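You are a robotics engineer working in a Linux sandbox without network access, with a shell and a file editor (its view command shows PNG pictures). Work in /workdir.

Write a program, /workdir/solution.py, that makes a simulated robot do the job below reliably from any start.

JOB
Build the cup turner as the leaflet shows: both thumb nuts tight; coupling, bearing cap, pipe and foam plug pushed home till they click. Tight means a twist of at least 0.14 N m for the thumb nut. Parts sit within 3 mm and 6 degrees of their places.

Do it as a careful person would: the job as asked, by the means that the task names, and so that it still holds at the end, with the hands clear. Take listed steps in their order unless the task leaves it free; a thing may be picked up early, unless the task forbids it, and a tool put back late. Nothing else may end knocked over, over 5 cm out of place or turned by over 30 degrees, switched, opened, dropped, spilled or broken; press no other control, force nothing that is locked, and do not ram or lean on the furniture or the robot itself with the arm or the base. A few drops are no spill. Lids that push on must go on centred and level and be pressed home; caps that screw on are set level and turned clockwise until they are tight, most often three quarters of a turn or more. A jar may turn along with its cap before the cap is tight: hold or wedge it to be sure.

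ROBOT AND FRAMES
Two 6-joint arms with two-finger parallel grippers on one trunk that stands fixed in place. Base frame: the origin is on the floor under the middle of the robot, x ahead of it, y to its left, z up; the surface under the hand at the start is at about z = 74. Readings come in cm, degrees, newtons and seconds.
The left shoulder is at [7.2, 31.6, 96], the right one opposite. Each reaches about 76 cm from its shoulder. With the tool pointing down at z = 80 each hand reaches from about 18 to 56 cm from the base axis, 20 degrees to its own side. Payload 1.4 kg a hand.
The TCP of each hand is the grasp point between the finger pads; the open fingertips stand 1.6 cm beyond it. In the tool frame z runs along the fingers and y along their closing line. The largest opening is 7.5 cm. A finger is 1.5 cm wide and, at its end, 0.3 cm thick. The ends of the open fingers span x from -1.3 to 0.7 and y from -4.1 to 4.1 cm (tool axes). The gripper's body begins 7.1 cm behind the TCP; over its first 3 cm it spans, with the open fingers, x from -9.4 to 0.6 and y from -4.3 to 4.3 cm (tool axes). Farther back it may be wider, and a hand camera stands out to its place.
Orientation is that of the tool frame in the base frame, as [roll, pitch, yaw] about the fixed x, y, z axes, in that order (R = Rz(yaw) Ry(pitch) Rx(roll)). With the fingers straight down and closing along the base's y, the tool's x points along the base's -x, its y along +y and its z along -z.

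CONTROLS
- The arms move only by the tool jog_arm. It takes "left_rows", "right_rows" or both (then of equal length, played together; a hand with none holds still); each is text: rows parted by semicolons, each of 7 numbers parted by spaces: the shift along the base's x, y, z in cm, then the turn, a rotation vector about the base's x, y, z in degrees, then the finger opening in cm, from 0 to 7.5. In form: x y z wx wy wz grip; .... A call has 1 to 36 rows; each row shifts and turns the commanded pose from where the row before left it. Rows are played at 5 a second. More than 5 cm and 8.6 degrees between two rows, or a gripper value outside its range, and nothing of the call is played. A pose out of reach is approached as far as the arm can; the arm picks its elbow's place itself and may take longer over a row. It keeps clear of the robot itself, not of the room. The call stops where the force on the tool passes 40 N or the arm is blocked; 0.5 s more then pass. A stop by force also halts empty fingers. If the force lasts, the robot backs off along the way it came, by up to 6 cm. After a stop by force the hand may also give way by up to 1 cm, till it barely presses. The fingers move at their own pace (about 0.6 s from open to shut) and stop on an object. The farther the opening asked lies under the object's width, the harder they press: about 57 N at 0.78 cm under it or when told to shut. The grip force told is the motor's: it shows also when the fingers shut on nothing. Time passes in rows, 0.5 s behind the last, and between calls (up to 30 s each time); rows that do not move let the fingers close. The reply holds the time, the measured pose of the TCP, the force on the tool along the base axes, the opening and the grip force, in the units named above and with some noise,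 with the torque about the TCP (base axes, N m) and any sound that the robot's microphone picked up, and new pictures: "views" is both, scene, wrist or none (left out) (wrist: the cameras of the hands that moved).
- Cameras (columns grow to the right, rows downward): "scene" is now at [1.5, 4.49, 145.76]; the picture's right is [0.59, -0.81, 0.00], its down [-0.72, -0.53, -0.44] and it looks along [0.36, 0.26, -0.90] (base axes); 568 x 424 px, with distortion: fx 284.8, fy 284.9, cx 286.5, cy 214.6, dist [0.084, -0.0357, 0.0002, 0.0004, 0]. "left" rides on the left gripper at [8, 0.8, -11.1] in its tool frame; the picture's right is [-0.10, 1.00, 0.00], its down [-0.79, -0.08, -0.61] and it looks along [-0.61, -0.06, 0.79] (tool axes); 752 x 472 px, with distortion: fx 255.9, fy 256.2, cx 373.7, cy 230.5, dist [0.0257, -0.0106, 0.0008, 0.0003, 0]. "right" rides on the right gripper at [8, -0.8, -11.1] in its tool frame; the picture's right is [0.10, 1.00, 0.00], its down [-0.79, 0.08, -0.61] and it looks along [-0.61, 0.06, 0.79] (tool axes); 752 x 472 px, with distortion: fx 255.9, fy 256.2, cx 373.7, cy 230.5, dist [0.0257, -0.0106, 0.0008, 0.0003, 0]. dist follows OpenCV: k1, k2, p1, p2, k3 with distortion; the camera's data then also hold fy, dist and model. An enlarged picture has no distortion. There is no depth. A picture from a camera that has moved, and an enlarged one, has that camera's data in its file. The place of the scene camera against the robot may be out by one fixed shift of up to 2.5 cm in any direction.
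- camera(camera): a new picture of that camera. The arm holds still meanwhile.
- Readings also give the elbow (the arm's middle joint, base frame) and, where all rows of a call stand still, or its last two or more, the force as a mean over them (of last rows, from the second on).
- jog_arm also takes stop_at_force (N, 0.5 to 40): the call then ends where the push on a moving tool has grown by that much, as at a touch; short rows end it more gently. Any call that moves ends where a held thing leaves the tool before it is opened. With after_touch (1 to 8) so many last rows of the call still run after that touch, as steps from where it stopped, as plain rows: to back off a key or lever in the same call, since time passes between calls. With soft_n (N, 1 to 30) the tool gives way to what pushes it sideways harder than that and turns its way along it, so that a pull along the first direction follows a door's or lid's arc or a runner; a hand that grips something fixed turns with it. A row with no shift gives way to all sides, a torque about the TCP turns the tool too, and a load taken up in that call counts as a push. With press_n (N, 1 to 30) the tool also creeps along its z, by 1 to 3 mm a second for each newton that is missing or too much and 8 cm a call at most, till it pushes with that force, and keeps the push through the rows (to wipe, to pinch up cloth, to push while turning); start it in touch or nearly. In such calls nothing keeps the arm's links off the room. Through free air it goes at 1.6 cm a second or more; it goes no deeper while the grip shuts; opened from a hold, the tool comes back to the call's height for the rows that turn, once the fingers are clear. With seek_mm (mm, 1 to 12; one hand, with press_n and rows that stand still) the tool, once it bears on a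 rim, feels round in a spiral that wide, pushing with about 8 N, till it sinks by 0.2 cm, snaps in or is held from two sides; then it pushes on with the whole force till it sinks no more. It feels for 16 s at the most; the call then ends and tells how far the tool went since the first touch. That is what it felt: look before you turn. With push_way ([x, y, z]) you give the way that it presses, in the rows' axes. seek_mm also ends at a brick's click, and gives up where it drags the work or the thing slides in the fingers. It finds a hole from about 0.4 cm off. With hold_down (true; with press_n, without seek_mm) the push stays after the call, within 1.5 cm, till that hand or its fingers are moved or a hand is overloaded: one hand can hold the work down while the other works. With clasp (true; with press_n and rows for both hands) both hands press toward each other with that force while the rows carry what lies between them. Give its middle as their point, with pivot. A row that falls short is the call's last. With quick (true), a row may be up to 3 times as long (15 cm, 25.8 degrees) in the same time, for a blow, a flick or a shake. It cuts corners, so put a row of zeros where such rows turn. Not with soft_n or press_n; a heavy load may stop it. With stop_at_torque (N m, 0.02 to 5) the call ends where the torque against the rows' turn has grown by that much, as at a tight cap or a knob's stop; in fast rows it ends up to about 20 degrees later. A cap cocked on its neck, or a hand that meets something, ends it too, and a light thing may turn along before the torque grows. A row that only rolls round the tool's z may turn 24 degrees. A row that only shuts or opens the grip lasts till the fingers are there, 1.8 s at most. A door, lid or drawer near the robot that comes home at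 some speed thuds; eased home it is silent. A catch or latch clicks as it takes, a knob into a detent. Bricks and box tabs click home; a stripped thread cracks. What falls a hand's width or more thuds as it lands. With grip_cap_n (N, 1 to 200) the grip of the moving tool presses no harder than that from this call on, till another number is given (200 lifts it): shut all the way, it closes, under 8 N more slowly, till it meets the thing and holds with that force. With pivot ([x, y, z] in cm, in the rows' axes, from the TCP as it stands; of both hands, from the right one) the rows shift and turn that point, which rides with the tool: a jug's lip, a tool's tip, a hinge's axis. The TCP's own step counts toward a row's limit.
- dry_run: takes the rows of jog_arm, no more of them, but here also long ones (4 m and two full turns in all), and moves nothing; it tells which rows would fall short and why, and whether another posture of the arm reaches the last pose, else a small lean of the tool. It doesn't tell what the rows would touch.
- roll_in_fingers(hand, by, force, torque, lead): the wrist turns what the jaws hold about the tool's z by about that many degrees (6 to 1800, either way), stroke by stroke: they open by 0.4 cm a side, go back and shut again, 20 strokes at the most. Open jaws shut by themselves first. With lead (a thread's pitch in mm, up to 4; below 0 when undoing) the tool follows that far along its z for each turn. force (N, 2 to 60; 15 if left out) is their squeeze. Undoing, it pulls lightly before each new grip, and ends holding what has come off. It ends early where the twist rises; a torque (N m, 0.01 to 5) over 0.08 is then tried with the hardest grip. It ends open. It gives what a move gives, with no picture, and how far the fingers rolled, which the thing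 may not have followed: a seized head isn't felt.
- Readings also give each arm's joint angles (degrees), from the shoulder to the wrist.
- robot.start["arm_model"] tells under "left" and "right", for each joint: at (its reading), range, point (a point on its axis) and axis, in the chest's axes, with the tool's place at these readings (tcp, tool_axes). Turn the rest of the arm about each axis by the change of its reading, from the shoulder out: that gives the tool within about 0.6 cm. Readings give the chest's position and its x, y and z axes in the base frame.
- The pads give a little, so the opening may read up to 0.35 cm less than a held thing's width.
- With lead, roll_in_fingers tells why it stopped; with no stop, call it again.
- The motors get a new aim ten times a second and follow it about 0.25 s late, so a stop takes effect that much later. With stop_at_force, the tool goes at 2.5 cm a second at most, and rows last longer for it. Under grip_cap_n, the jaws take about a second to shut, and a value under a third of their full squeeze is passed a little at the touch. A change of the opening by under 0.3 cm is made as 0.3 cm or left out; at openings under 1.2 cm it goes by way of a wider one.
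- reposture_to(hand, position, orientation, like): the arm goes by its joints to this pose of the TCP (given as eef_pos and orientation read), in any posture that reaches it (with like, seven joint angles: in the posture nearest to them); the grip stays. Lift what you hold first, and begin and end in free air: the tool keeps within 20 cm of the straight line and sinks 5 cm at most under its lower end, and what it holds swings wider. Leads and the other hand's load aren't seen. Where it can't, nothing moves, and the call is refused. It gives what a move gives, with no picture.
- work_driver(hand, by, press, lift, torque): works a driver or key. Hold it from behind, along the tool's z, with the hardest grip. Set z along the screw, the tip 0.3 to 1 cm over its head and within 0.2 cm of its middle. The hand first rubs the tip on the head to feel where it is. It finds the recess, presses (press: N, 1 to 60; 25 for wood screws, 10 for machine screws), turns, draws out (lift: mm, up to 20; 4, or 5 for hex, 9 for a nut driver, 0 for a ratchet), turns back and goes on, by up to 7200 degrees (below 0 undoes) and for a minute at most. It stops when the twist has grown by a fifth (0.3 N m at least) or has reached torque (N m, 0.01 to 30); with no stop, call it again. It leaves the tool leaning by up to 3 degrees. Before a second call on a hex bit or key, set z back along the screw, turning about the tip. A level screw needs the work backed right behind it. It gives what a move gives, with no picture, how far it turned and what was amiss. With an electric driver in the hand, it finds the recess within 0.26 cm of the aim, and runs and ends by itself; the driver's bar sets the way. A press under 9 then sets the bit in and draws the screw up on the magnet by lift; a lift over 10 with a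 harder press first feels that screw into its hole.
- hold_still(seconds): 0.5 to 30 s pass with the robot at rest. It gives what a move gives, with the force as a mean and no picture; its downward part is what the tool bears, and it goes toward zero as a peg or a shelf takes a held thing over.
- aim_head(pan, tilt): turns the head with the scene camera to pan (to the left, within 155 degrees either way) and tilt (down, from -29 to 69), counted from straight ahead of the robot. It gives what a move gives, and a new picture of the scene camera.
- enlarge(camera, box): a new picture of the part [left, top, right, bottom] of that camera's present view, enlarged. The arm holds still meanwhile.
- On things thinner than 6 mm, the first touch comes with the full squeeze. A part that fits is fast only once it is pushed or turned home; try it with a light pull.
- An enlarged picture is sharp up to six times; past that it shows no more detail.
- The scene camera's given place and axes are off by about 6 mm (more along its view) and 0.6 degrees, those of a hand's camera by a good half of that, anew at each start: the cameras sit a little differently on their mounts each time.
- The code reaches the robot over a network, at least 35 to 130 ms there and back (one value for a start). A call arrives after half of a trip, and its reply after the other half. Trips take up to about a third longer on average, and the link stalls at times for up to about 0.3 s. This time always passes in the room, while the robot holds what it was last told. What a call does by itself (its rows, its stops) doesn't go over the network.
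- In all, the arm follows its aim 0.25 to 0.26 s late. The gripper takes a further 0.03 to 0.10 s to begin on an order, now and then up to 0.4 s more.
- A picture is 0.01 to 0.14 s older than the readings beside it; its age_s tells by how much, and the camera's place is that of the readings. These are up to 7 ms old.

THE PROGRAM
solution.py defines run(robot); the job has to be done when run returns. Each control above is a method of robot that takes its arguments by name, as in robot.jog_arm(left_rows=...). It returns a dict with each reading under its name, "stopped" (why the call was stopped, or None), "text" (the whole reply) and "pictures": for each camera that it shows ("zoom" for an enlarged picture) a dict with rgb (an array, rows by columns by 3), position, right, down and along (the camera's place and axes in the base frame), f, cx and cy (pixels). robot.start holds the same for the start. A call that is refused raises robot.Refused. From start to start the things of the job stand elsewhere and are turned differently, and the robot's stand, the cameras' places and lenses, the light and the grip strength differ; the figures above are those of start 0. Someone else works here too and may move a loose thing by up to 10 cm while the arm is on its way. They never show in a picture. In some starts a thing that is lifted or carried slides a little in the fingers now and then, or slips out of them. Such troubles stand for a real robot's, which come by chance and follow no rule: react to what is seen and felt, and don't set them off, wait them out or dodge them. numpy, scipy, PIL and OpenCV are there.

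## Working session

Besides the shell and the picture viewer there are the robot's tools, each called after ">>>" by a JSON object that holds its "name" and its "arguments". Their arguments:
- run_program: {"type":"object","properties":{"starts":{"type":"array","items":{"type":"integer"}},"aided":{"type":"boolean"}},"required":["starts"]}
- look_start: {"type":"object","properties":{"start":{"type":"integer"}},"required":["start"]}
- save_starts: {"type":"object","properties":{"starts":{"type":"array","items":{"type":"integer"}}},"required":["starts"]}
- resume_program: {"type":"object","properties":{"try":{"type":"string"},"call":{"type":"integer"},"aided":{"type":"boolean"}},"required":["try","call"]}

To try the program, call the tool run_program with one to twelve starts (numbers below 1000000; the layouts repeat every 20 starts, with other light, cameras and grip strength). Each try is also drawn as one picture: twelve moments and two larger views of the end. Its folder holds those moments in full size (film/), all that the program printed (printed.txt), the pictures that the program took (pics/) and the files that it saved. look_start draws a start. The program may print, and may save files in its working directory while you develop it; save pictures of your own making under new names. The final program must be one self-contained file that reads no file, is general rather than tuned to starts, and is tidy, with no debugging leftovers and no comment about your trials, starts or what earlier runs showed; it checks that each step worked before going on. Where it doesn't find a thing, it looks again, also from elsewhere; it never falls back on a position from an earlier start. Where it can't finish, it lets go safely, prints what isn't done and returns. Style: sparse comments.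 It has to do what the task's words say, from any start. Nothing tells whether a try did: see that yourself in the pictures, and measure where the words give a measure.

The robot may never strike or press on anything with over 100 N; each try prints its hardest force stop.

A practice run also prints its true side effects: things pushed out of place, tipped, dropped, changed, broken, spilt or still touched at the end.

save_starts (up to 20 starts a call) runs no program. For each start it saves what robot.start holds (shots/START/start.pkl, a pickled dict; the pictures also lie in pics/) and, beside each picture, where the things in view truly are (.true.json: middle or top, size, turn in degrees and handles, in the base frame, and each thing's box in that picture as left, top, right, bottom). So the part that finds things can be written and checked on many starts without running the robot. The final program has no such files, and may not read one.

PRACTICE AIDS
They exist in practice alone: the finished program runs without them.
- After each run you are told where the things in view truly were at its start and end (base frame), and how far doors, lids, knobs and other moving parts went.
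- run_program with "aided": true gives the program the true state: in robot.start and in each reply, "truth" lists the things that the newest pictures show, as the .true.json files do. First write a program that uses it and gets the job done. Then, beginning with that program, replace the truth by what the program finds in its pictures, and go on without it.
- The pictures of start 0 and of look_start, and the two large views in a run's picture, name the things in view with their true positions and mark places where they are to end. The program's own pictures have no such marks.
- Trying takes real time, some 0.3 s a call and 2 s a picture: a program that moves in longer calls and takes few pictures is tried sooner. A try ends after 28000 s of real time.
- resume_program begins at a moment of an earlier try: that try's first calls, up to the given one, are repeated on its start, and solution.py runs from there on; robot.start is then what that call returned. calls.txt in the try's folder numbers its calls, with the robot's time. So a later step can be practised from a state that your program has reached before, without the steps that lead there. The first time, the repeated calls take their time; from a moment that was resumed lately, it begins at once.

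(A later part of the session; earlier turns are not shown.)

>>> {"name": "run_program", "arguments": {"starts": [100,101,102,103,104,105,106,107,108,109,110,111], "aided": false}}

```text
start 100: the program ran to its end; ended at 1469 s after 621 calls; force stops 0; side effects: none; picture: runs/062_start100/film.png
truly, at the start (base frame, cm): turner base middle [32.5, 30.0, 75.0], turned -90.0 degrees; motor upright middle [37.2, 70.3, 81.0], turned -89.0 degrees; pipe upright middle [37.4, 63.3, 80.0], turned -89.0 degrees; drip tray middle [19.7, 11.2, 76.7], turned 67.0 degrees; geared motor middle [37.6, 55.2, 79.0], turned 97.0 degrees; clamp bar middle [45.1, 72.1, 76.4], turned -4.0 degrees; bearing bush middle [31.6, -8.8, 77.6], turned -95.0 degrees; thumb nut middle [31.1, 59.6, 76.4], turned 131.0 degrees; thumb nut middle [29.8, 47.2, 74.6], turned 6.0 degrees; shaft coupling middle [31.8, -1.8, 77.1], turned 89.0 degrees; bearing cap middle [19.9, 66.8, 76.4], turned 180.0 degrees; banded pipe middle [39.8, -0.5, 76.8], turned -95.0 degrees; green foam plug middle [31.9, 6.4, 78.6], turned -91.0 degrees; pipe parts board middle [30.3, -0.3, 75.0], turned -91.0 degrees; cup turner leaflet middle [64.0, 27.6, 87.3], turned -89.0 degrees; motor parts board middle [31.4, 62.2, 75.4], turned -89.0 degrees
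truly, at the end (base frame, cm): turner base middle [32.5, 30.1, 75.0], turned -90.0 degrees; motor upright middle [32.5, 41.6, 81.3], turned -90.0 degrees; pipe upright middle [32.5, 30.5, 80.4], turned -90.0 degrees; drip tray middle [32.5, 21.6, 76.6], turned -90.0 degrees; geared motor middle [32.5, 40.8, 83.6], turned 97.0 degrees; clamp bar middle [32.5, 41.7, 86.6], turned -90.0 degrees; bearing bush middle [32.5, 30.5, 83.6], turned 179.0 degrees; thumb nut middle [36.2, 41.6, 87.8], turned 110.0 degrees; thumb nut middle [28.8, 41.6, 87.8], turned -111.0 degrees; shaft coupling middle [32.5, 38.3, 83.6], turned 177.0 degrees; bearing cap middle [32.5, 30.5, 85.8], turned 90.0 degrees; banded pipe middle [32.5, 28.2, 83.5], turned 0.0 degrees; green foam plug middle [32.4, 19.4, 83.4], turned 1.0 degrees; motor parts board middle [31.4, 62.1, 75.4], turned -89.0 degrees; purple t-shirt middle [35.1, -39.0, 76.8], its own corners (two of the hem, then the upper outer ends) [[33.3, -45.3, 74.2], [42.0, -42.4, 74.2], [44.7, -39.4, 74.1], [26.9, -43.4, 74.1]], the middle of its top edge [37.2, -29.0, 74.2], 20% lying open

start 101: the program ran to its end; ended at 1973 s after 795 calls; force stops 0; side effects: none; picture: runs/062_start101/film.png
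truly, at the start (base frame, cm): turner base middle [35.1, 9.2, 75.0], turned 97.0 degrees; motor upright middle [36.1, 50.1, 81.0], turned -95.0 degrees; pipe upright middle [35.5, 43.1, 80.0], turned -95.0 degrees; drip tray middle [24.1, -20.1, 76.7], turned 77.0 degrees; geared motor middle [34.8, 35.0, 79.0], turned 88.0 degrees; clamp bar middle [24.3, 54.6, 76.4], turned -114.0 degrees; bearing bush middle [35.0, -30.5, 77.6], turned -128.0 degrees; thumb nut middle [19.4, 37.3, 76.4], turned -43.0 degrees; thumb nut middle [34.9, 27.5, 74.6], turned 82.0 degrees; shaft coupling middle [34.3, -23.5, 77.1], turned 96.0 degrees; bearing cap middle [20.8, 45.5, 76.4], turned 82.0 degrees; banded pipe middle [42.2, -21.2, 76.8], turned -128.0 degrees; green foam plug middle [33.6, -15.3, 78.6], turned -85.0 degrees; motor parts board middle [29.4, 42.6, 75.4], turned -95.0 degrees; pipe parts board middle [32.7, -22.1, 75.0], turned -85.0 degrees; purple t-shirt middle [35.1, -59.0, 76.8], its own corners (two of the hem, then the upper outer ends) [[33.3, -65.3, 74.2], [42.0, -62.4, 74.2], [44.7, -59.4, 74.1], [26.9, -63.4, 74.1]], the middle of its top edge [37.2, -49.0, 74.2], 20% lying open
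truly, at the end (base frame, cm): turner base middle [38.1, 8.7, 75.0], turned -90.0 degrees; motor upright middle [38.1, 20.3, 81.4], turned -90.0 degrees; pipe upright middle [38.1, 9.2, 80.3], turned -90.0 degrees; drip tray middle [38.0, 0.2, 76.6], turned 90.0 degrees; geared motor middle [38.1, 19.6, 83.6], turned -91.0 degrees; clamp bar middle [38.1, 20.4, 86.6], turned -91.0 degrees; bearing bush middle [38.1, 9.2, 83.6], turned 0.0 degrees; thumb nut middle [34.4, 20.4, 87.8], turned -42.0 degrees; thumb nut middle [41.8, 20.4, 87.8], turned 119.0 degrees; shaft coupling middle [38.1, 17.0, 83.6], turned 29.0 degrees; bearing cap middle [38.1, 9.2, 85.8], turned -90.0 degrees; banded pipe middle [38.1, 6.9, 83.5], turned 32.0 degrees; green foam plug middle [38.0, -1.9, 83.4], turned 3.0 degrees; motor parts board middle [32.0, 42.3, 75.4], turned -92.0 degrees; purple t-shirt middle [35.1, -59.0, 76.8], its own corners (two of the hem, then the upper outer ends) [[33.3, -65.3, 74.2], [42.0, -62.4, 74.2], [44.7, -59.4, 74.1], [26.9, -63.4, 74.1]], the middle of its top edge [37.2, -49.0, 74.2], 20% lying open

start 102: the program ran to its end; ended at 1766 s after 714 calls; force stops 0; side effects: none; picture: runs/062_start102/film.png
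truly, at the start (base frame, cm): turner base middle [50.9, 10.7, 75.0], turned -85.0 degrees; motor upright middle [53.5, 49.1, 81.0], turned -102.0 degrees; pipe upright middle [52.0, 42.2, 80.0], turned -102.0 degrees; drip tray middle [35.8, -23.2, 76.7], turned 95.0 degrees; geared motor middle [50.3, 34.3, 79.0], turned 83.0 degrees; clamp bar middle [36.4, 50.3, 76.4], turned 9.0 degrees; bearing bush middle [46.3, -28.2, 77.6], turned 134.0 degrees; thumb nut middle [45.2, 40.5, 76.4], turned -12.0 degrees; thumb nut middle [37.3, 31.2, 75.0], turned -158.0 degrees; shaft coupling middle [45.8, -21.2, 77.1], turned 94.0 degrees; bearing cap middle [40.8, 38.0, 76.4], turned -12.0 degrees; banded pipe middle [53.7, -19.1, 76.8], turned 134.0 degrees; green foam plug middle [45.2, -13.0, 78.6], turned -86.0 degrees; pipe parts board middle [44.2, -19.8, 75.0], turned -86.0 degrees; motor parts board middle [45.9, 42.5, 75.4], turned -102.0 degrees; purple t-shirt middle [50.1, -59.0, 76.8], its own corners (two of the hem, then the upper outer ends) [[48.3, -65.3, 74.2], [57.0, -62.4, 74.2], [59.7, -59.4, 74.1], [41.9, -63.4, 74.1]], the middle of its top edge [52.2, -49.0, 74.2], 20% lying open
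truly, at the end (base frame, cm): turner base middle [36.6, 10.1, 75.0], turned -91.0 degrees; motor upright middle [36.7, 21.6, 81.3], turned -91.0 degrees; pipe upright middle [36.6, 10.6, 80.4], turned -91.0 degrees; drip tray middle [36.5, 1.6, 76.6], turned 89.0 degrees; geared motor middle [36.6, 20.9, 83.6], turned -89.0 degrees; clamp bar middle [36.6, 21.7, 86.6], turned -91.0 degrees; bearing bush middle [36.6, 10.5, 83.6], turned 0.0 degrees; thumb nut middle [33.0, 21.7, 87.8], turned -163.0 degrees; thumb nut middle [40.4, 21.6, 87.8], turned 123.0 degrees; shaft coupling middle [36.6, 18.3, 83.6], turned 19.0 degrees; bearing cap middle [36.6, 10.6, 85.8], turned 89.0 degrees; banded pipe middle [36.6, 8.3, 83.5], turned 19.0 degrees; green foam plug middle [36.5, -0.5, 83.4], turned 178.0 degrees

start 103: the program ran to its end; ended at 1640 s after 678 calls; force stops 0; side effects: none; picture: runs/062_start103/film.png
truly, at the start (base frame, cm): turner base middle [26.4, 19.2, 75.0], turned -88.0 degrees; motor upright middle [34.3, 60.4, 81.0], turned -92.0 degrees; pipe upright middle [34.1, 53.4, 80.0], turned -92.0 degrees; drip tray middle [25.4, -14.5, 76.7], turned 35.0 degrees; geared motor middle [33.8, 45.3, 79.0], turned 92.0 degrees; clamp bar middle [18.5, 62.3, 76.4], turned -124.0 degrees; bearing bush middle [34.8, -20.1, 77.6], turned 141.0 degrees; thumb nut middle [25.7, 50.4, 76.4], turned -107.0 degrees; thumb nut middle [30.0, 37.3, 74.6], turned 172.0 degrees; shaft coupling middle [34.5, -13.1, 77.1], turned 92.0 degrees; bearing cap middle [17.3, 51.3, 76.4], turned -174.0 degrees; banded pipe middle [42.5, -11.3, 76.8], turned 141.0 degrees; green foam plug middle [34.2, -4.9, 78.6], turned -88.0 degrees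; motor parts board middle [28.1, 52.6, 75.4], turned -92.0 degrees; pipe parts board middle [33.0, -11.6, 75.0], turned -88.0 degrees; purple t-shirt middle [35.1, -49.0, 76.8], its own corners (two of the hem, then the upper outer ends) [[33.3, -55.3, 74.2], [42.0, -52.4, 74.2], [44.7, -49.4, 74.1], [26.9, -53.4, 74.1]], the middle of its top edge [37.2, -39.0, 74.2], 20% lying open
truly, at the end (base frame, cm): turner base middle [38.2, 18.2, 75.0], turned -91.0 degrees; motor upright middle [38.4, 29.7, 81.3], turned -91.0 degrees; pipe upright middle [38.2, 18.7, 80.4], turned -91.0 degrees; drip tray middle [38.0, 9.6, 76.6], turned -91.0 degrees; geared motor middle [38.4, 29.0, 83.6], turned -74.0 degrees; clamp bar middle [38.4, 29.8, 86.6], turned 89.0 degrees; bearing bush middle [38.2, 18.7, 83.6], turned -1.0 degrees; thumb nut middle [34.7, 29.8, 87.8], turned 141.0 degrees; thumb nut middle [42.1, 29.6, 87.8], turned -133.0 degrees; shaft coupling middle [38.3, 26.4, 83.6], turned 34.0 degrees; bearing cap middle [38.2, 18.7, 85.8], turned 89.0 degrees; banded pipe middle [38.1, 16.3, 83.5], turned 1.0 degrees; green foam plug middle [38.0, 7.5, 83.4], turned 175.0 degrees; motor parts board middle [28.1, 52.6, 75.4], turned -92.0 degrees; purple t-shirt middle [35.1, -49.0, 76.8], its own corners (two of the hem, then the upper outer ends) [[33.3, -55.3, 74.2], [42.0, -52.4, 74.2], [44.7, -49.4, 74.1], [26.9, -53.4, 74.1]], the middle of its top edge [37.2, -39.0, 74.2], 20% lying open

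start 104: the program ran to its end; ended at 980 s after 258 calls; force stops 0; side effects: none; picture: runs/062_start104/film.png
truly, at the start (base frame, cm): turner base middle [33.9, 25.3, 75.0], turned -173.0 degrees; motor upright middle [36.6, 69.9, 81.0], turned -90.0 degrees; pipe upright middle [36.6, 62.9, 80.0], turned -90.0 degrees; drip tray middle [21.5, -2.7, 76.7], turned -83.0 degrees; geared motor middle [36.7, 54.8, 79.0], turned 96.0 degrees; clamp bar middle [24.6, 65.0, 76.4], turned 119.0 degrees; bearing bush middle [32.5, -9.9, 77.6], turned -175.0 degrees; thumb nut middle [36.3, 59.6, 76.4], turned 82.0 degrees; thumb nut middle [23.4, 45.8, 74.6], turned -157.0 degrees; shaft coupling middle [31.6, -2.9, 77.1], turned 98.0 degrees; bearing cap middle [29.0, 53.8, 76.4], turned -19.0 degrees; banded pipe middle [39.4, -0.4, 76.8], turned -175.0 degrees; green foam plug middle [30.6, 5.2, 78.6], turned -83.0 degrees; motor parts board middle [30.7, 61.9, 75.4], turned -90.0 degrees; pipe parts board middle [30.0, -1.6, 75.0], turned -83.0 degrees; purple t-shirt middle [35.1, -39.0, 76.8], its own corners (two of the hem, then the upper outer ends) [[33.3, -45.3, 74.2], [42.0, -42.4, 74.2], [44.7, -39.4, 74.1], [26.9, -43.4, 74.1]], the middle of its top edge [37.2, -29.0, 74.2], 20% lying open
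truly, at the end (base frame, cm): turner base middle [34.8, 28.9, 75.0], turned -89.0 degrees; motor upright middle [34.6, 40.4, 81.3], turned -89.0 degrees; pipe upright middle [34.8, 29.4, 80.3], turned -89.0 degrees; drip tray middle [34.9, 20.4, 76.6], turned -90.0 degrees; geared motor middle [34.7, 39.6, 83.6], turned 113.0 degrees; clamp bar middle [24.7, 64.9, 76.4], turned 119.0 degrees; bearing bush middle [32.5, -9.9, 77.6], turned 179.0 degrees; thumb nut middle [36.3, 59.5, 76.4], turned 82.0 degrees; thumb nut middle [23.4, 45.8, 74.6], turned -157.0 degrees; shaft coupling middle [31.6, -2.9, 77.1], turned 98.0 degrees; bearing cap middle [29.0, 53.7, 76.4], turned -95.0 degrees; banded pipe middle [39.4, -0.4, 76.8], turned 179.0 degrees; green foam plug middle [30.6, 5.2, 78.6], turned -83.0 degrees; motor parts board middle [30.7, 61.8, 75.4], turned -90.0 degrees; purple t-shirt middle [35.1, -39.0, 76.8], its own corners (two of the hem, then the upper outer ends) [[33.3, -45.3, 74.2], [42.0, -42.4, 74.2], [44.7, -39.4, 74.1], [26.9, -43.4, 74.1]], the middle of its top edge [37.2, -29.0, 74.2], 20% lying open
Stopped, as no grip is found for the clamp bar. Not done: clamp bar, first nut, second nut, coupling, bush, bearing cap, pipe, foam plug

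start 105: the program ran to its end; ended at 2151 s after 854 calls; force stops 0; side effects: none; picture: runs/062_start105/film.png
truly, at the start (base frame, cm): turner base middle [32.5, 20.0, 75.0], turned -90.0 degrees; motor upright middle [39.1, 60.1, 81.0], turned -87.0 degrees; pipe upright middle [39.5, 53.1, 80.0], turned -87.0 degrees; drip tray middle [21.3, 0.6, 76.7], turned 70.0 degrees; geared motor middle [39.9, 45.0, 79.0], turned 96.0 degrees; clamp bar middle [26.1, 59.9, 76.4], turned -87.0 degrees; bearing bush middle [31.7, -18.2, 77.6], turned -102.0 degrees; thumb nut middle [21.1, 50.0, 76.4], turned 18.0 degrees; thumb nut middle [31.8, 37.0, 74.6], turned -29.0 degrees; shaft coupling middle [31.9, -11.2, 77.1], turned 88.0 degrees; bearing cap middle [28.9, 48.2, 76.4], turned 13.0 degrees; banded pipe middle [40.0, -9.9, 76.8], turned -102.0 degrees; green foam plug middle [32.2, -3.0, 78.6], turned -92.0 degrees; pipe parts board middle [30.5, -9.6, 75.0], turned -92.0 degrees; motor parts board middle [33.5, 51.8, 75.4], turned -87.0 degrees
truly, at the end (base frame, cm): turner base middle [32.5, 20.1, 75.0], turned -90.0 degrees; motor upright middle [32.5, 31.5, 81.4], turned -90.0 degrees; pipe upright middle [32.5, 20.6, 80.3], turned -90.0 degrees; drip tray middle [32.5, 11.6, 76.6], turned 90.0 degrees; geared motor middle [32.5, 30.7, 83.6], turned 89.0 degrees; clamp bar middle [32.6, 31.5, 86.6], turned -90.0 degrees; bearing bush middle [32.5, 20.5, 83.6], turned 0.0 degrees; thumb nut middle [28.8, 31.4, 87.8], turned -123.0 degrees; thumb nut middle [36.2, 31.4, 87.8], turned 32.0 degrees; shaft coupling middle [32.5, 28.1, 83.5], turned 8.0 degrees; bearing cap middle [32.5, 20.6, 85.8], turned 90.0 degrees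; banded pipe middle [32.5, 18.1, 83.5], turned 116.0 degrees; green foam plug middle [32.4, 9.3, 83.4], turned 178.0 degrees; purple t-shirt middle [35.1, -49.0, 76.8], its own corners (two of the hem, then the upper outer ends) [[33.3, -55.3, 74.2], [42.0, -52.4, 74.2], [44.7, -49.4, 74.1], [26.9, -53.4, 74.1]], the middle of its top edge [37.2, -39.0, 74.2], 20% lying open; motor parts board middle [33.3, 52.2, 75.4], turned -88.0 degrees

start 106: the program ran to its end; ended at 1952 s after 823 calls; force stops 0; side effects: none; picture: runs/062_start106/film.png
truly, at the start (base frame, cm): turner base middle [35.9, 25.1, 75.0], turned -96.0 degrees; motor upright middle [49.5, 63.9, 81.0], turned -104.0 degrees; pipe upright middle [47.8, 57.1, 80.0], turned -104.0 degrees; drip tray middle [35.0, 2.0, 76.7], turned 82.0 degrees; geared motor middle [45.9, 49.2, 79.0], turned 84.0 degrees; clamp bar middle [38.9, 68.6, 76.4], turned -157.0 degrees; bearing bush middle [44.1, -14.2, 77.6], turned -112.0 degrees; thumb nut middle [57.4, 63.6, 76.4], turned 56.0 degrees; thumb nut middle [27.6, 45.7, 74.6], turned -14.0 degrees; shaft coupling middle [43.8, -7.2, 77.1], turned 93.0 degrees; bearing cap middle [25.2, 60.5, 74.7], turned 145.0 degrees; banded pipe middle [51.8, -5.3, 76.8], turned -112.0 degrees; green foam plug middle [43.5, 1.0, 78.6], turned -88.0 degrees; motor parts board middle [41.8, 57.6, 75.4], turned -104.0 degrees; pipe parts board middle [42.3, -5.7, 75.0], turned -88.0 degrees
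truly, at the end (base frame, cm): turner base middle [35.9, 25.1, 75.0], turned -96.0 degrees; motor upright middle [37.1, 36.6, 81.3], turned -96.0 degrees; pipe upright middle [36.0, 25.6, 80.3], turned -96.0 degrees; drip tray middle [35.1, 16.8, 76.6], turned 84.0 degrees; geared motor middle [37.1, 35.8, 83.6], turned -43.0 degrees; clamp bar middle [37.1, 36.6, 86.6], turned 83.0 degrees; bearing bush middle [36.0, 25.6, 83.6], turned 174.0 degrees; thumb nut middle [33.5, 37.0, 87.8], turned -91.0 degrees; thumb nut middle [40.8, 36.2, 87.8], turned -147.0 degrees; shaft coupling middle [36.8, 33.3, 83.6], turned 166.0 degrees; bearing cap middle [36.0, 25.6, 85.8], turned -96.0 degrees; banded pipe middle [35.7, 23.3, 83.5], turned -5.0 degrees; green foam plug middle [34.8, 14.6, 83.4], turned 148.0 degrees

start 107: the program ran to its end; ended at 1864 s after 759 calls; force stops 0; side effects: none; picture: runs/062_start107/film.png
truly, at the start (base frame, cm): turner base middle [34.7, 21.7, 75.0], turned 125.0 degrees; motor upright middle [42.5, 59.0, 81.0], turned -90.0 degrees; pipe upright middle [42.5, 52.0, 80.0], turned -90.0 degrees; drip tray middle [30.8, -8.7, 76.7], turned -99.0 degrees; geared motor middle [42.5, 43.9, 79.0], turned 95.0 degrees; clamp bar middle [26.9, 60.1, 76.4], turned -96.0 degrees; bearing bush middle [39.4, -18.7, 77.6], turned 169.0 degrees; thumb nut middle [33.4, 50.0, 76.4], turned 55.0 degrees; thumb nut middle [40.8, 37.0, 74.6], turned 178.0 degrees; shaft coupling middle [40.5, -11.8, 77.1], turned 81.0 degrees; bearing cap middle [31.8, 55.0, 76.4], turned 16.0 degrees; banded pipe middle [48.6, -11.6, 76.8], turned 169.0 degrees; green foam plug middle [41.8, -3.7, 78.6], turned -99.0 degrees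; motor parts board middle [36.5, 51.0, 75.4], turned -90.0 degrees; pipe parts board middle [39.2, -10.1, 75.0], turned -99.0 degrees; purple t-shirt middle [40.1, -49.0, 76.8], its own corners (two of the hem, then the upper outer ends) [[38.3, -55.3, 74.2], [47.0, -52.4, 74.2], [49.7, -49.4, 74.1], [31.9, -53.4, 74.1]], the middle of its top edge [42.2, -39.0, 74.2], 20% lying open
truly, at the end (base frame, cm): turner base middle [30.3, 21.6, 75.0], turned -90.0 degrees; motor upright middle [30.3, 33.1, 81.3], turned -90.0 degrees; pipe upright middle [30.3, 22.2, 80.3], turned -90.0 degrees; drip tray middle [30.4, 13.2, 76.6], turned -90.0 degrees; geared motor middle [30.3, 32.3, 83.6], turned 96.0 degrees; clamp bar middle [30.3, 33.2, 86.6], turned -90.0 degrees; bearing bush middle [30.3, 22.1, 83.6], turned 180.0 degrees; thumb nut middle [26.6, 33.1, 87.8], turned -82.0 degrees; thumb nut middle [34.0, 33.1, 87.8], turned -171.0 degrees; shaft coupling middle [30.3, 29.8, 83.6], turned 39.0 degrees; bearing cap middle [30.3, 22.2, 85.8], turned -90.0 degrees; banded pipe middle [30.3, 19.7, 83.5], turned 56.0 degrees; green foam plug middle [30.3, 10.9, 83.4], turned 178.0 degrees; motor parts board middle [36.5, 51.0, 75.4], turned -90.0 degrees; purple t-shirt middle [40.1, -49.0, 76.8], its own corners (two of the hem, then the upper outer ends) [[38.3, -55.3, 74.2], [47.0, -52.4, 74.2], [49.7, -49.4, 74.1], [31.9, -53.4, 74.1]], the middle of its top edge [42.2, -39.0, 74.2], 20% lying open

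start 108: the program ran to its end; ended at 2053 s after 799 calls; force stops 0; side effects: none; picture: runs/062_start108/film.png
truly, at the start (base frame, cm): turner base middle [36.4, 18.2, 75.0], turned -172.0 degrees; motor upright middle [45.6, 50.1, 81.0], turned -100.0 degrees; pipe upright middle [44.4, 43.2, 80.0], turned -100.0 degrees; drip tray middle [30.1, -17.2, 76.7], turned -120.0 degrees; geared motor middle [43.0, 35.2, 79.0], turned 85.0 degrees; clamp bar middle [25.9, 55.0, 76.4], turned -114.0 degrees; bearing bush middle [38.2, -23.4, 77.6], turned 127.0 degrees; thumb nut middle [56.3, 43.4, 74.6], turned 150.0 degrees; thumb nut middle [24.1, 32.0, 74.6], turned 56.0 degrees; shaft coupling middle [39.1, -16.5, 77.1], turned 83.0 degrees; bearing cap middle [29.9, 42.7, 76.4], turned -81.0 degrees; banded pipe middle [47.2, -16.0, 76.8], turned 127.0 degrees; green foam plug middle [40.2, -8.4, 78.6], turned -98.0 degrees; motor parts board middle [38.3, 43.2, 75.4], turned -100.0 degrees; pipe parts board middle [37.8, -14.8, 75.0], turned -97.0 degrees
truly, at the end (base frame, cm): turner base middle [38.6, 14.0, 75.0], turned -96.0 degrees; motor upright middle [39.7, 25.3, 81.4], turned -96.0 degrees; pipe upright middle [38.6, 14.5, 80.3], turned -96.0 degrees; drip tray middle [37.8, 5.6, 76.6], turned -96.0 degrees; geared motor middle [39.6, 24.5, 83.6], turned 85.0 degrees; clamp bar middle [39.7, 25.2, 86.6], turned 84.0 degrees; bearing bush middle [38.6, 14.5, 83.6], turned -6.0 degrees; thumb nut middle [36.0, 25.5, 87.8], turned 24.0 degrees; thumb nut middle [43.3, 24.8, 87.8], turned -96.0 degrees; shaft coupling middle [39.3, 21.9, 83.5], turned -5.0 degrees; bearing cap middle [38.6, 14.5, 85.8], turned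 -95.0 degrees; banded pipe middle [38.3, 11.9, 83.5], turned 22.0 degrees; green foam plug middle [37.5, 3.2, 83.4], turned 174.0 degrees; motor parts board middle [38.3, 43.2, 75.4], turned -100.0 degrees; purple t-shirt middle [40.1, -54.0, 76.8], its own corners (two of the hem, then the upper outer ends) [[38.3, -60.3, 74.2], [47.0, -57.4, 74.2], [49.7, -54.4, 74.1], [31.9, -58.4, 74.1]], the middle of its top edge [42.2, -44.0, 74.2], 20% lying open

start 109: the program ran to its end; ended at 1894 s after 785 calls; force stops 0; side effects: none; picture: runs/062_start109/film.png
truly, at the start (base frame, cm): turner base middle [39.4, 25.4, 75.0], turned -79.0 degrees; motor upright middle [36.2, 64.4, 81.0], turned -88.0 degrees; pipe upright middle [36.5, 57.4, 80.0], turned -88.0 degrees; drip tray middle [25.9, -4.9, 76.7], turned -92.0 degrees; geared motor middle [36.8, 49.3, 79.0], turned 97.0 degrees; clamp bar middle [19.3, 64.8, 76.4], turned -170.0 degrees; bearing bush middle [35.7, -13.7, 77.6], turned 176.0 degrees; thumb nut middle [25.3, 65.3, 76.4], turned 6.0 degrees; thumb nut middle [34.3, 43.5, 75.1], turned 2.0 degrees; shaft coupling middle [35.9, -6.6, 77.1], turned 89.0 degrees; bearing cap middle [46.4, 57.7, 74.6], turned -143.0 degrees; banded pipe middle [43.9, -5.4, 76.8], turned 176.0 degrees; green foam plug middle [36.1, 1.6, 78.6], turned -92.0 degrees; purple t-shirt middle [35.1, -44.0, 76.8], its own corners (two of the hem, then the upper outer ends) [[33.3, -50.3, 74.2], [42.0, -47.4, 74.2], [44.7, -44.4, 74.1], [26.9, -48.4, 74.1]], the middle of its top edge [37.2, -34.0, 74.2], 20% lying open; motor parts board middle [30.5, 56.2, 75.4], turned -88.0 degrees; pipe parts board middle [34.4, -5.1, 75.0], turned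 -92.0 degrees
truly, at the end (base frame, cm): turner base middle [37.0, 24.2, 75.0], turned -91.0 degrees; motor upright middle [37.2, 35.7, 81.3], turned -91.0 degrees; pipe upright middle [37.1, 24.7, 80.4], turned -91.0 degrees; drip tray middle [37.0, 15.7, 76.6], turned -91.0 degrees; geared motor middle [37.1, 35.0, 83.6], turned 93.0 degrees; clamp bar middle [37.2, 35.8, 86.6], turned 89.0 degrees; bearing bush middle [37.1, 24.7, 83.6], turned 179.0 degrees; thumb nut middle [33.5, 35.8, 87.8], turned 139.0 degrees; thumb nut middle [40.9, 35.7, 87.8], turned 16.0 degrees; shaft coupling middle [37.1, 32.4, 83.6], turned 59.0 degrees; bearing cap middle [37.1, 24.8, 85.8], turned 90.0 degrees; banded pipe middle [37.0, 22.4, 83.5], turned 0.0 degrees; green foam plug middle [37.0, 13.6, 83.5], turned 175.0 degrees; motor parts board middle [30.5, 56.2, 75.4], turned -88.0 degrees; purple t-shirt middle [35.1, -44.0, 76.8], its own corners (two of the hem, then the upper outer ends) [[33.3, -50.3, 74.2], [42.0, -47.4, 74.2], [44.7, -44.4, 74.1], [26.9, -48.4, 74.1]], the middle of its top edge [37.2, -34.0, 74.2], 20% lying open

start 110: the program ran to its end; ended at 1752 s after 743 calls; force stops 0; side effects: none; picture: runs/062_start110/film.png
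truly, at the start (base frame, cm): turner base middle [45.0, 11.2, 75.0], turned 113.0 degrees; motor upright middle [50.8, 50.3, 81.0], turned -88.0 degrees; pipe upright middle [51.0, 43.3, 80.0], turned -88.0 degrees; drip tray middle [38.5, -19.1, 76.7], turned -106.0 degrees; geared motor middle [51.2, 35.1, 79.0], turned 97.0 degrees; clamp bar middle [37.8, 50.4, 76.4], turned -88.0 degrees; bearing bush middle [45.8, -28.8, 77.6], turned -179.0 degrees; thumb nut middle [29.8, 47.8, 74.6], turned 2.0 degrees; thumb nut middle [56.7, 26.6, 74.6], turned -10.0 degrees; shaft coupling middle [46.4, -21.8, 77.1], turned 85.0 degrees; bearing cap middle [36.9, 40.5, 76.4], turned -76.0 degrees; banded pipe middle [54.5, -21.0, 76.8], turned -179.0 degrees; green foam plug middle [47.1, -13.6, 78.6], turned -95.0 degrees; motor parts board middle [45.0, 42.1, 75.4], turned -88.0 degrees; pipe parts board middle [45.1, -20.2, 75.0], turned -95.0 degrees
truly, at the end (base frame, cm): turner base middle [37.1, 10.8, 75.0], turned -91.0 degrees; motor upright middle [37.2, 22.3, 81.3], turned -91.0 degrees; pipe upright middle [37.1, 11.4, 80.4], turned -91.0 degrees; drip tray middle [37.0, 2.3, 76.6], turned -91.0 degrees; geared motor middle [37.2, 21.5, 83.6], turned 98.0 degrees; clamp bar middle [37.2, 22.4, 86.6], turned -91.0 degrees; bearing bush middle [37.1, 11.3, 83.6], turned -1.0 degrees; thumb nut middle [40.9, 22.3, 87.8], turned -43.0 degrees; thumb nut middle [33.5, 22.4, 87.8], turned -153.0 degrees; shaft coupling middle [37.2, 18.9, 83.6], turned 0.0 degrees; bearing cap middle [37.1, 11.4, 85.8], turned 90.0 degrees; banded pipe middle [37.0, 8.9, 83.5], turned 110.0 degrees; green foam plug middle [36.9, 0.1, 83.4], turned 106.0 degrees

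start 111: the program ran to its end; ended at 2547 s after 914 calls; force stops 1, the hardest at 42 N; side effects: none; picture: runs/062_start111/film.png
truly, at the start (base frame, cm): turner base middle [29.3, 9.8, 75.0], turned -11.0 degrees; motor upright middle [40.0, 55.4, 81.0], turned -103.0 degrees; pipe upright middle [38.4, 48.6, 80.0], turned -103.0 degrees; drip tray middle [24.5, -14.7, 76.7], turned 58.0 degrees; geared motor middle [36.6, 40.7, 79.0], turned 82.0 degrees; clamp bar middle [28.0, 46.0, 76.4], turned -20.0 degrees; bearing bush middle [35.0, -24.6, 77.6], turned -159.0 degrees; thumb nut middle [31.3, 58.1, 76.4], turned 86.0 degrees; thumb nut middle [29.0, 31.8, 74.6], turned 121.0 degrees; shaft coupling middle [35.3, -17.5, 77.1], turned 88.0 degrees; bearing cap middle [22.4, 53.1, 76.4], turned 58.0 degrees; banded pipe middle [43.3, -16.4, 76.8], turned -159.0 degrees; green foam plug middle [35.6, -9.4, 78.6], turned -92.0 degrees; motor parts board middle [32.3, 49.0, 75.4], turned -103.0 degrees; pipe parts board middle [33.8, -16.0, 75.0], turned -92.0 degrees; purple t-shirt middle [35.1, -54.0, 76.8], its own corners (two of the hem, then the upper outer ends) [[33.3, -60.3, 74.2], [42.0, -57.4, 74.2], [44.7, -54.4, 74.1], [26.9, -58.4, 74.1]], the middle of its top edge [37.2, -44.0, 74.2], 20% lying open
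truly, at the end (base frame, cm): turner base middle [33.1, 13.4, 75.0], turned -111.0 degrees; motor upright middle [37.2, 24.1, 81.3], turned -111.0 degrees; pipe upright middle [33.3, 13.8, 80.4], turned -111.0 degrees; drip tray middle [30.1, 5.4, 76.6], turned 69.0 degrees; geared motor middle [36.9, 23.3, 83.6], turned -98.0 degrees; clamp bar middle [37.2, 24.2, 86.6], turned -111.0 degrees; bearing bush middle [33.3, 13.9, 83.6], turned -20.0 degrees; thumb nut middle [33.8, 25.4, 87.8], turned -103.0 degrees; thumb nut middle [40.7, 22.8, 87.8], turned 37.0 degrees; shaft coupling middle [36.0, 20.8, 83.6], turned -21.0 degrees; bearing cap middle [33.3, 13.8, 85.8], turned -111.0 degrees; banded pipe middle [32.3, 11.5, 83.5], turned 99.0 degrees; green foam plug middle [29.1, 3.4, 83.4], turned 157.0 degrees; motor parts board middle [32.3, 49.0, 75.4], turned -103.0 degrees
Stopped, as the right arm fell short. Not done: straightening the uprights
```

```bash
cd /workdir; ls runs/062_start104 runs/062_start104/film; ls runs/062_start104/pics | tail -30; tail -130 runs/062_start111/calls.txt | awk '{printf "%s:%s:%s ", $1,int($2),substr($4,1,3)}'
```

```text
runs/062_start104:
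calls.txt
film
film.png
pics
printed.txt
solution.py

runs/062_start104/film:
00_0s.png
01_31s.png
02_60s.png
03_119s.png
04_165s.png
05_197s.png
06_291s.png
07_331s.png
08_521s.png
09_717s.png
10_818s.png
11_980s.png
216_zoom.json
216_zoom.png
227_left.json
227_left.png
229_left.json
229_left.png
230_zoom.json
230_zoom.png
232_left.json
232_left.png
234_zoom.json
234_zoom.png
245_left.json
245_left.png
247_zoom.json
247_zoom.png
266_left.json
266_left.png
268_left.json
268_left.png
270_zoom.json
270_zoom.png
279_left.json
279_left.png
281_left.json
281_left.png
282_zoom.json
282_zoom.png
291_left.json
291_left.png
785:2000:jog 786:2002:jog 787:2004:jog 788:2005:jog 789:2007:jog 790:2008:jog 791:2018:jog 792:2019:jog 793:2026:jog 794:2026:cam 795:2038:enl 796:2059:enl 797:2087:jog 798:2087:cam 799:2095:jog 800:2105:jog 801:2106:jog 802:2106:cam 803:2118:jog 804:2120:jog 805:2121:jog 806:2123:jog 807:2124:jog 808:2126:jog 809:2128:jog 810:2129:jog 811:2131:jog 812:2133:jog 813:2134:jog 814:2136:jog 815:2138:jog 816:2139:jog 817:2141:jog 818:2143:jog 819:2144:jog 820:2146:jog 821:2155:jog 822:2157:jog 823:2164:jog 824:2164:cam 825:2176:enl 826:2197:enl 827:2222:jog 828:2222:cam 829:2230:jog 830:2240:jog 831:2241:jog 832:2241:cam 833:2254:jog 834:2256:jog 835:2257:jog 836:2259:jog 837:2261:jog 838:2262:jog 839:2264:jog 840:2266:jog 841:2267:jog 842:2269:jog 843:2271:jog 844:2272:jog 845:2274:jog 846:2275:jog 847:2285:jog 848:2286:jog 849:2292:jog 850:2292:cam 851:2303:enl 852:2323:enl 853:2348:jog 854:2349:cam 855:2357:jog 856:2367:jog 857:2368:jog 858:2369:cam 859:2376:jog 860:2378:jog 861:2380:jog 862:2381:jog 863:2383:jog 864:2385:jog 865:2386:jog 866:2388:jog 867:2390:jog 868:2391:jog 869:2393:jog 870:2394:jog 871:2396:jog 872:2398:jog 873:2399:jog 874:2401:jog 875:2403:jog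 876:2404:jog 877:2406:hol 878:2414:jog 879:2415:jog 880:2423:jog 881:2423:cam 882:2429:enl 883:2443:enl 884:2466:jog 885:2466:cam 886:2478:jog 887:2487:jog 888:2489:jog 889:2489:cam 890:2502:jog 891:2504:jog 892:2505:jog 893:2507:jog 894:2509:jog 895:2510:jog 896:2511:jog 897:2522:jog 898:2524:jog 899:2525:hol 900:2527:jog 901:2528:jog 902:2529:hol 903:2530:jog 904:2531:jog 905:2532:jog 906:2534:hol 907:2535:jog 908:2536:jog 909:2536:jog 910:2538:hol 911:2544:jog 912:2545:jog 913:2546:jog 914:2546:jog 
```

View /workdir/runs/062_start104/film.png

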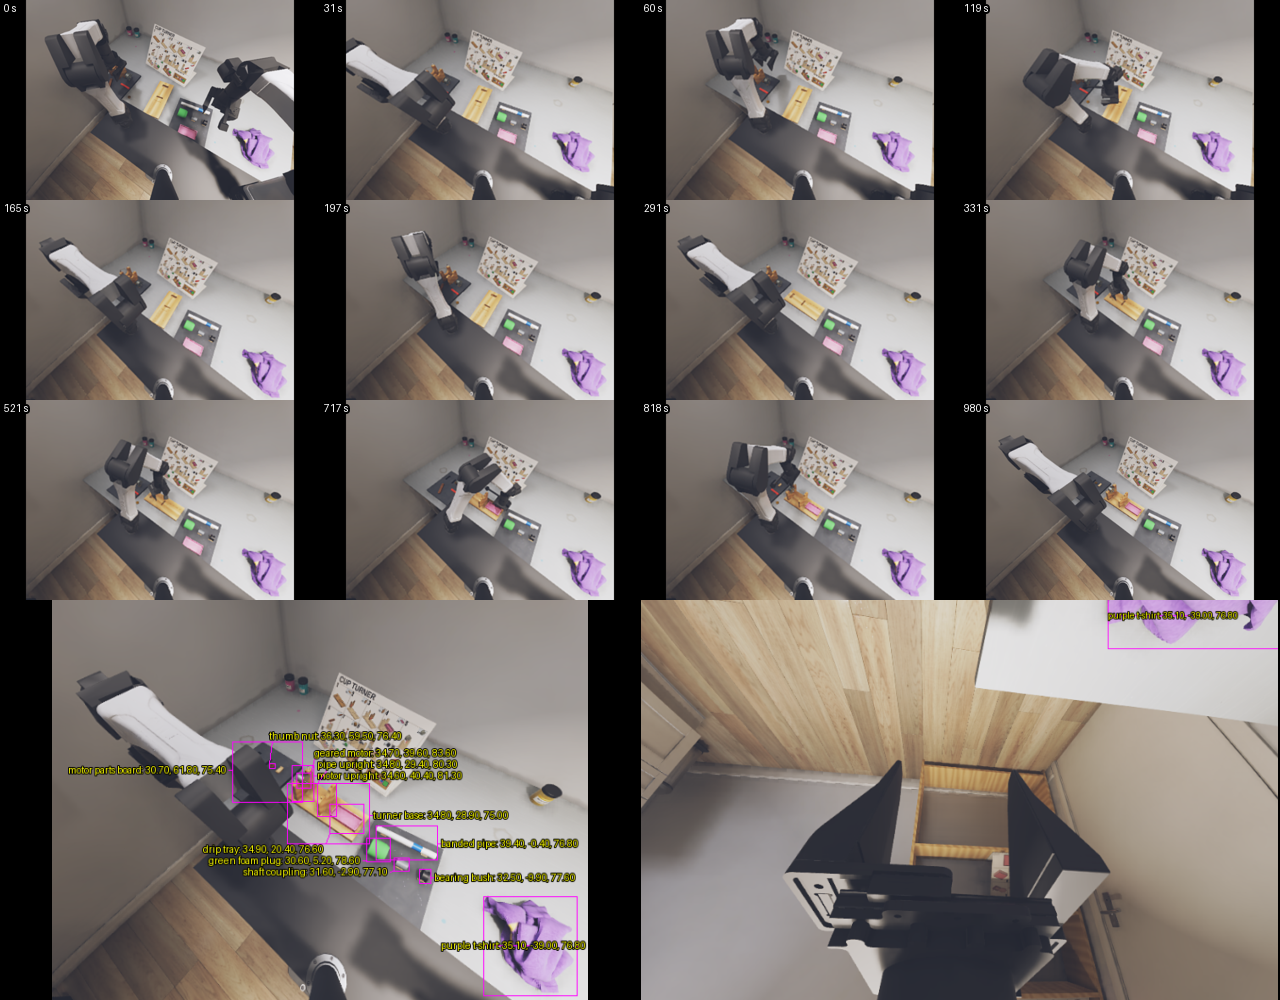

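```bash
cd /workdir && cat runs/062_start104/calls.txt | awk '{printf "%s:%s:%s ", $1,int($2),substr($4,1,3)}' | cut -c1-1100; echo; tail -32 runs/062_start104/calls.txt | awk '{printf "%s:%s:%s ", $1,int($2),substr($4,1,3)}'; echo; ls runs/062_start104/pics/*.png | xargs -n1 basename | tr '\n' ' '
```

```text
1:2:cam 2:2:enl 3:6:jog 4:14:jog 5:15:aim 6:15:cam 7:15:enl 8:15:enl 9:16:enl 10:17:enl 11:17:enl 12:18:enl 13:19:enl 14:19:enl 15:20:enl 16:20:enl 17:24:jog 18:24:cam 19:26:enl 20:27:enl 21:31:jog 22:38:jog 23:38:cam 24:48:jog 25:55:jog 26:55:cam 27:59:jog 28:59:cam 29:60:enl 30:63:enl 31:65:enl 32:75:jog 33:82:jog 34:83:cam 35:83:enl 36:84:enl 37:89:enl 38:96:jog 39:96:cam 40:97:enl 41:110:jog 42:112:jog 43:118:jog 44:118:cam 45:119:enl 46:131:jog 47:131:cam 48:132:enl 49:133:enl 50:135:enl 51:136:enl 52:144:jog 53:145:aim 54:146:cam 55:146:enl 56:147:enl 57:154:enl 58:156:enl 59:161:jog 60:161:cam 61:161:enl 62:165:jog 63:166:aim 64:166:cam 65:166:enl 66:167:enl 67:168:enl 68:169:enl 69:173:enl 70:174:enl 71:186:jog 72:186:cam 73:187:enl 74:188:enl 75:189:enl 76:191:enl 77:192:enl 78:193:enl 79:196:enl 80:203:jog 81:203:cam 82:204:enl 83:205:enl 84:206:enl 85:212:jog 86:212:cam 87:216:jog 88:216:enl 89:218:jog 90:220:jog 91:223:jog 92:226:jog 93:227:jog 94:234:jog 95:236:jog 96:238:jog 97:239:jog 98:240:jog 99:241:cam 100:247:jog 101:247:cam 102:248:enl 103:256:jog 104:256:cam 105

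227:732:cam 228:738:jog 229:738:cam 230:743:jog 231:743:enl 232:744:jog 233:747:jog 234:750:jog 235:751:jog 236:753:jog 237:754:jog 238:758:jog 239:758:cam 240:763:jog 241:763:cam 242:765:enl 243:768:jog 244:771:jog 245:773:jog 246:776:jog 247:781:jog 248:783:jog 249:784:jog 250:785:jog 251:786:cam 252:817:hol 253:849:hol 254:880:hol 255:912:hol 256:944:hol 257:975:hol 258:980:jog 
000_left.png 000_right.png 000_scene.png 001_scene.png 002_zoom.png 006_scene.png 007_scene.png 008_zoom.png 009_zoom.png 010_zoom.png 011_zoom.png 012_zoom.png 013_zoom.png 014_zoom.png 015_zoom.png 016_zoom.png 017_zoom.png 020_left.png 021_zoom.png 022_zoom.png 027_right.png 032_left.png 034_left.png 035_zoom.png 037_zoom.png 038_zoom.png 043_right.png 044_zoom.png 045_zoom.png 046_zoom.png 050_right.png 051_zoom.png 057_left.png 058_zoom.png 061_left.png 062_zoom.png 063_zoom.png 064_zoom.png 065_zoom.png 068_scene.png 069_scene.png 070_zoom.png 071_zoom.png 072_zoom.png 074_zoom.png 076_left.png 077_zoom.png 080_scene.png 081_scene.png 082_zoom.png 083_zoom.png 084_zoom.png 085_zoom.png 086_zoom.png 087_zoom.png 090_left.png 091_zoom.png 092_zoom.png 093_zoom.png 094_zoom.png 095_zoom.png 096_zoom.png 097_zoom.png 100_left.png 101_zoom.png 102_zoom.png 103_zoom.png 106_left.png 108_zoom.png 121_left.png 123_left.png 124_zoom.png 127_left.png 128_zoom.png 130_left.png 131_zoom.png 133_left.png 134_zoom.png 137_left.png 138_zoom.png 141_scene.png 142_scene.png 143_zoom.png 145_left.png 148_left.png 149_zoom.png 150_zoom.png 152_left.png 153_zoom.png 156_left.png 157_zoom.png 172_left.png 174_zoom.png 185_left.png 187_left.png 188_zoom.png 199_left.png 201_left.png 203_zoom.png 214_left.png 216_zoom.png 227_left.png 229_left.png 230_zoom.png 232_left.png 234_zoom.png 245_left.png 247_zoom.png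 266_left.png 268_left.png 270_zoom.png 279_left.png 281_left.png 282_zoom.png 291_left.png 
```

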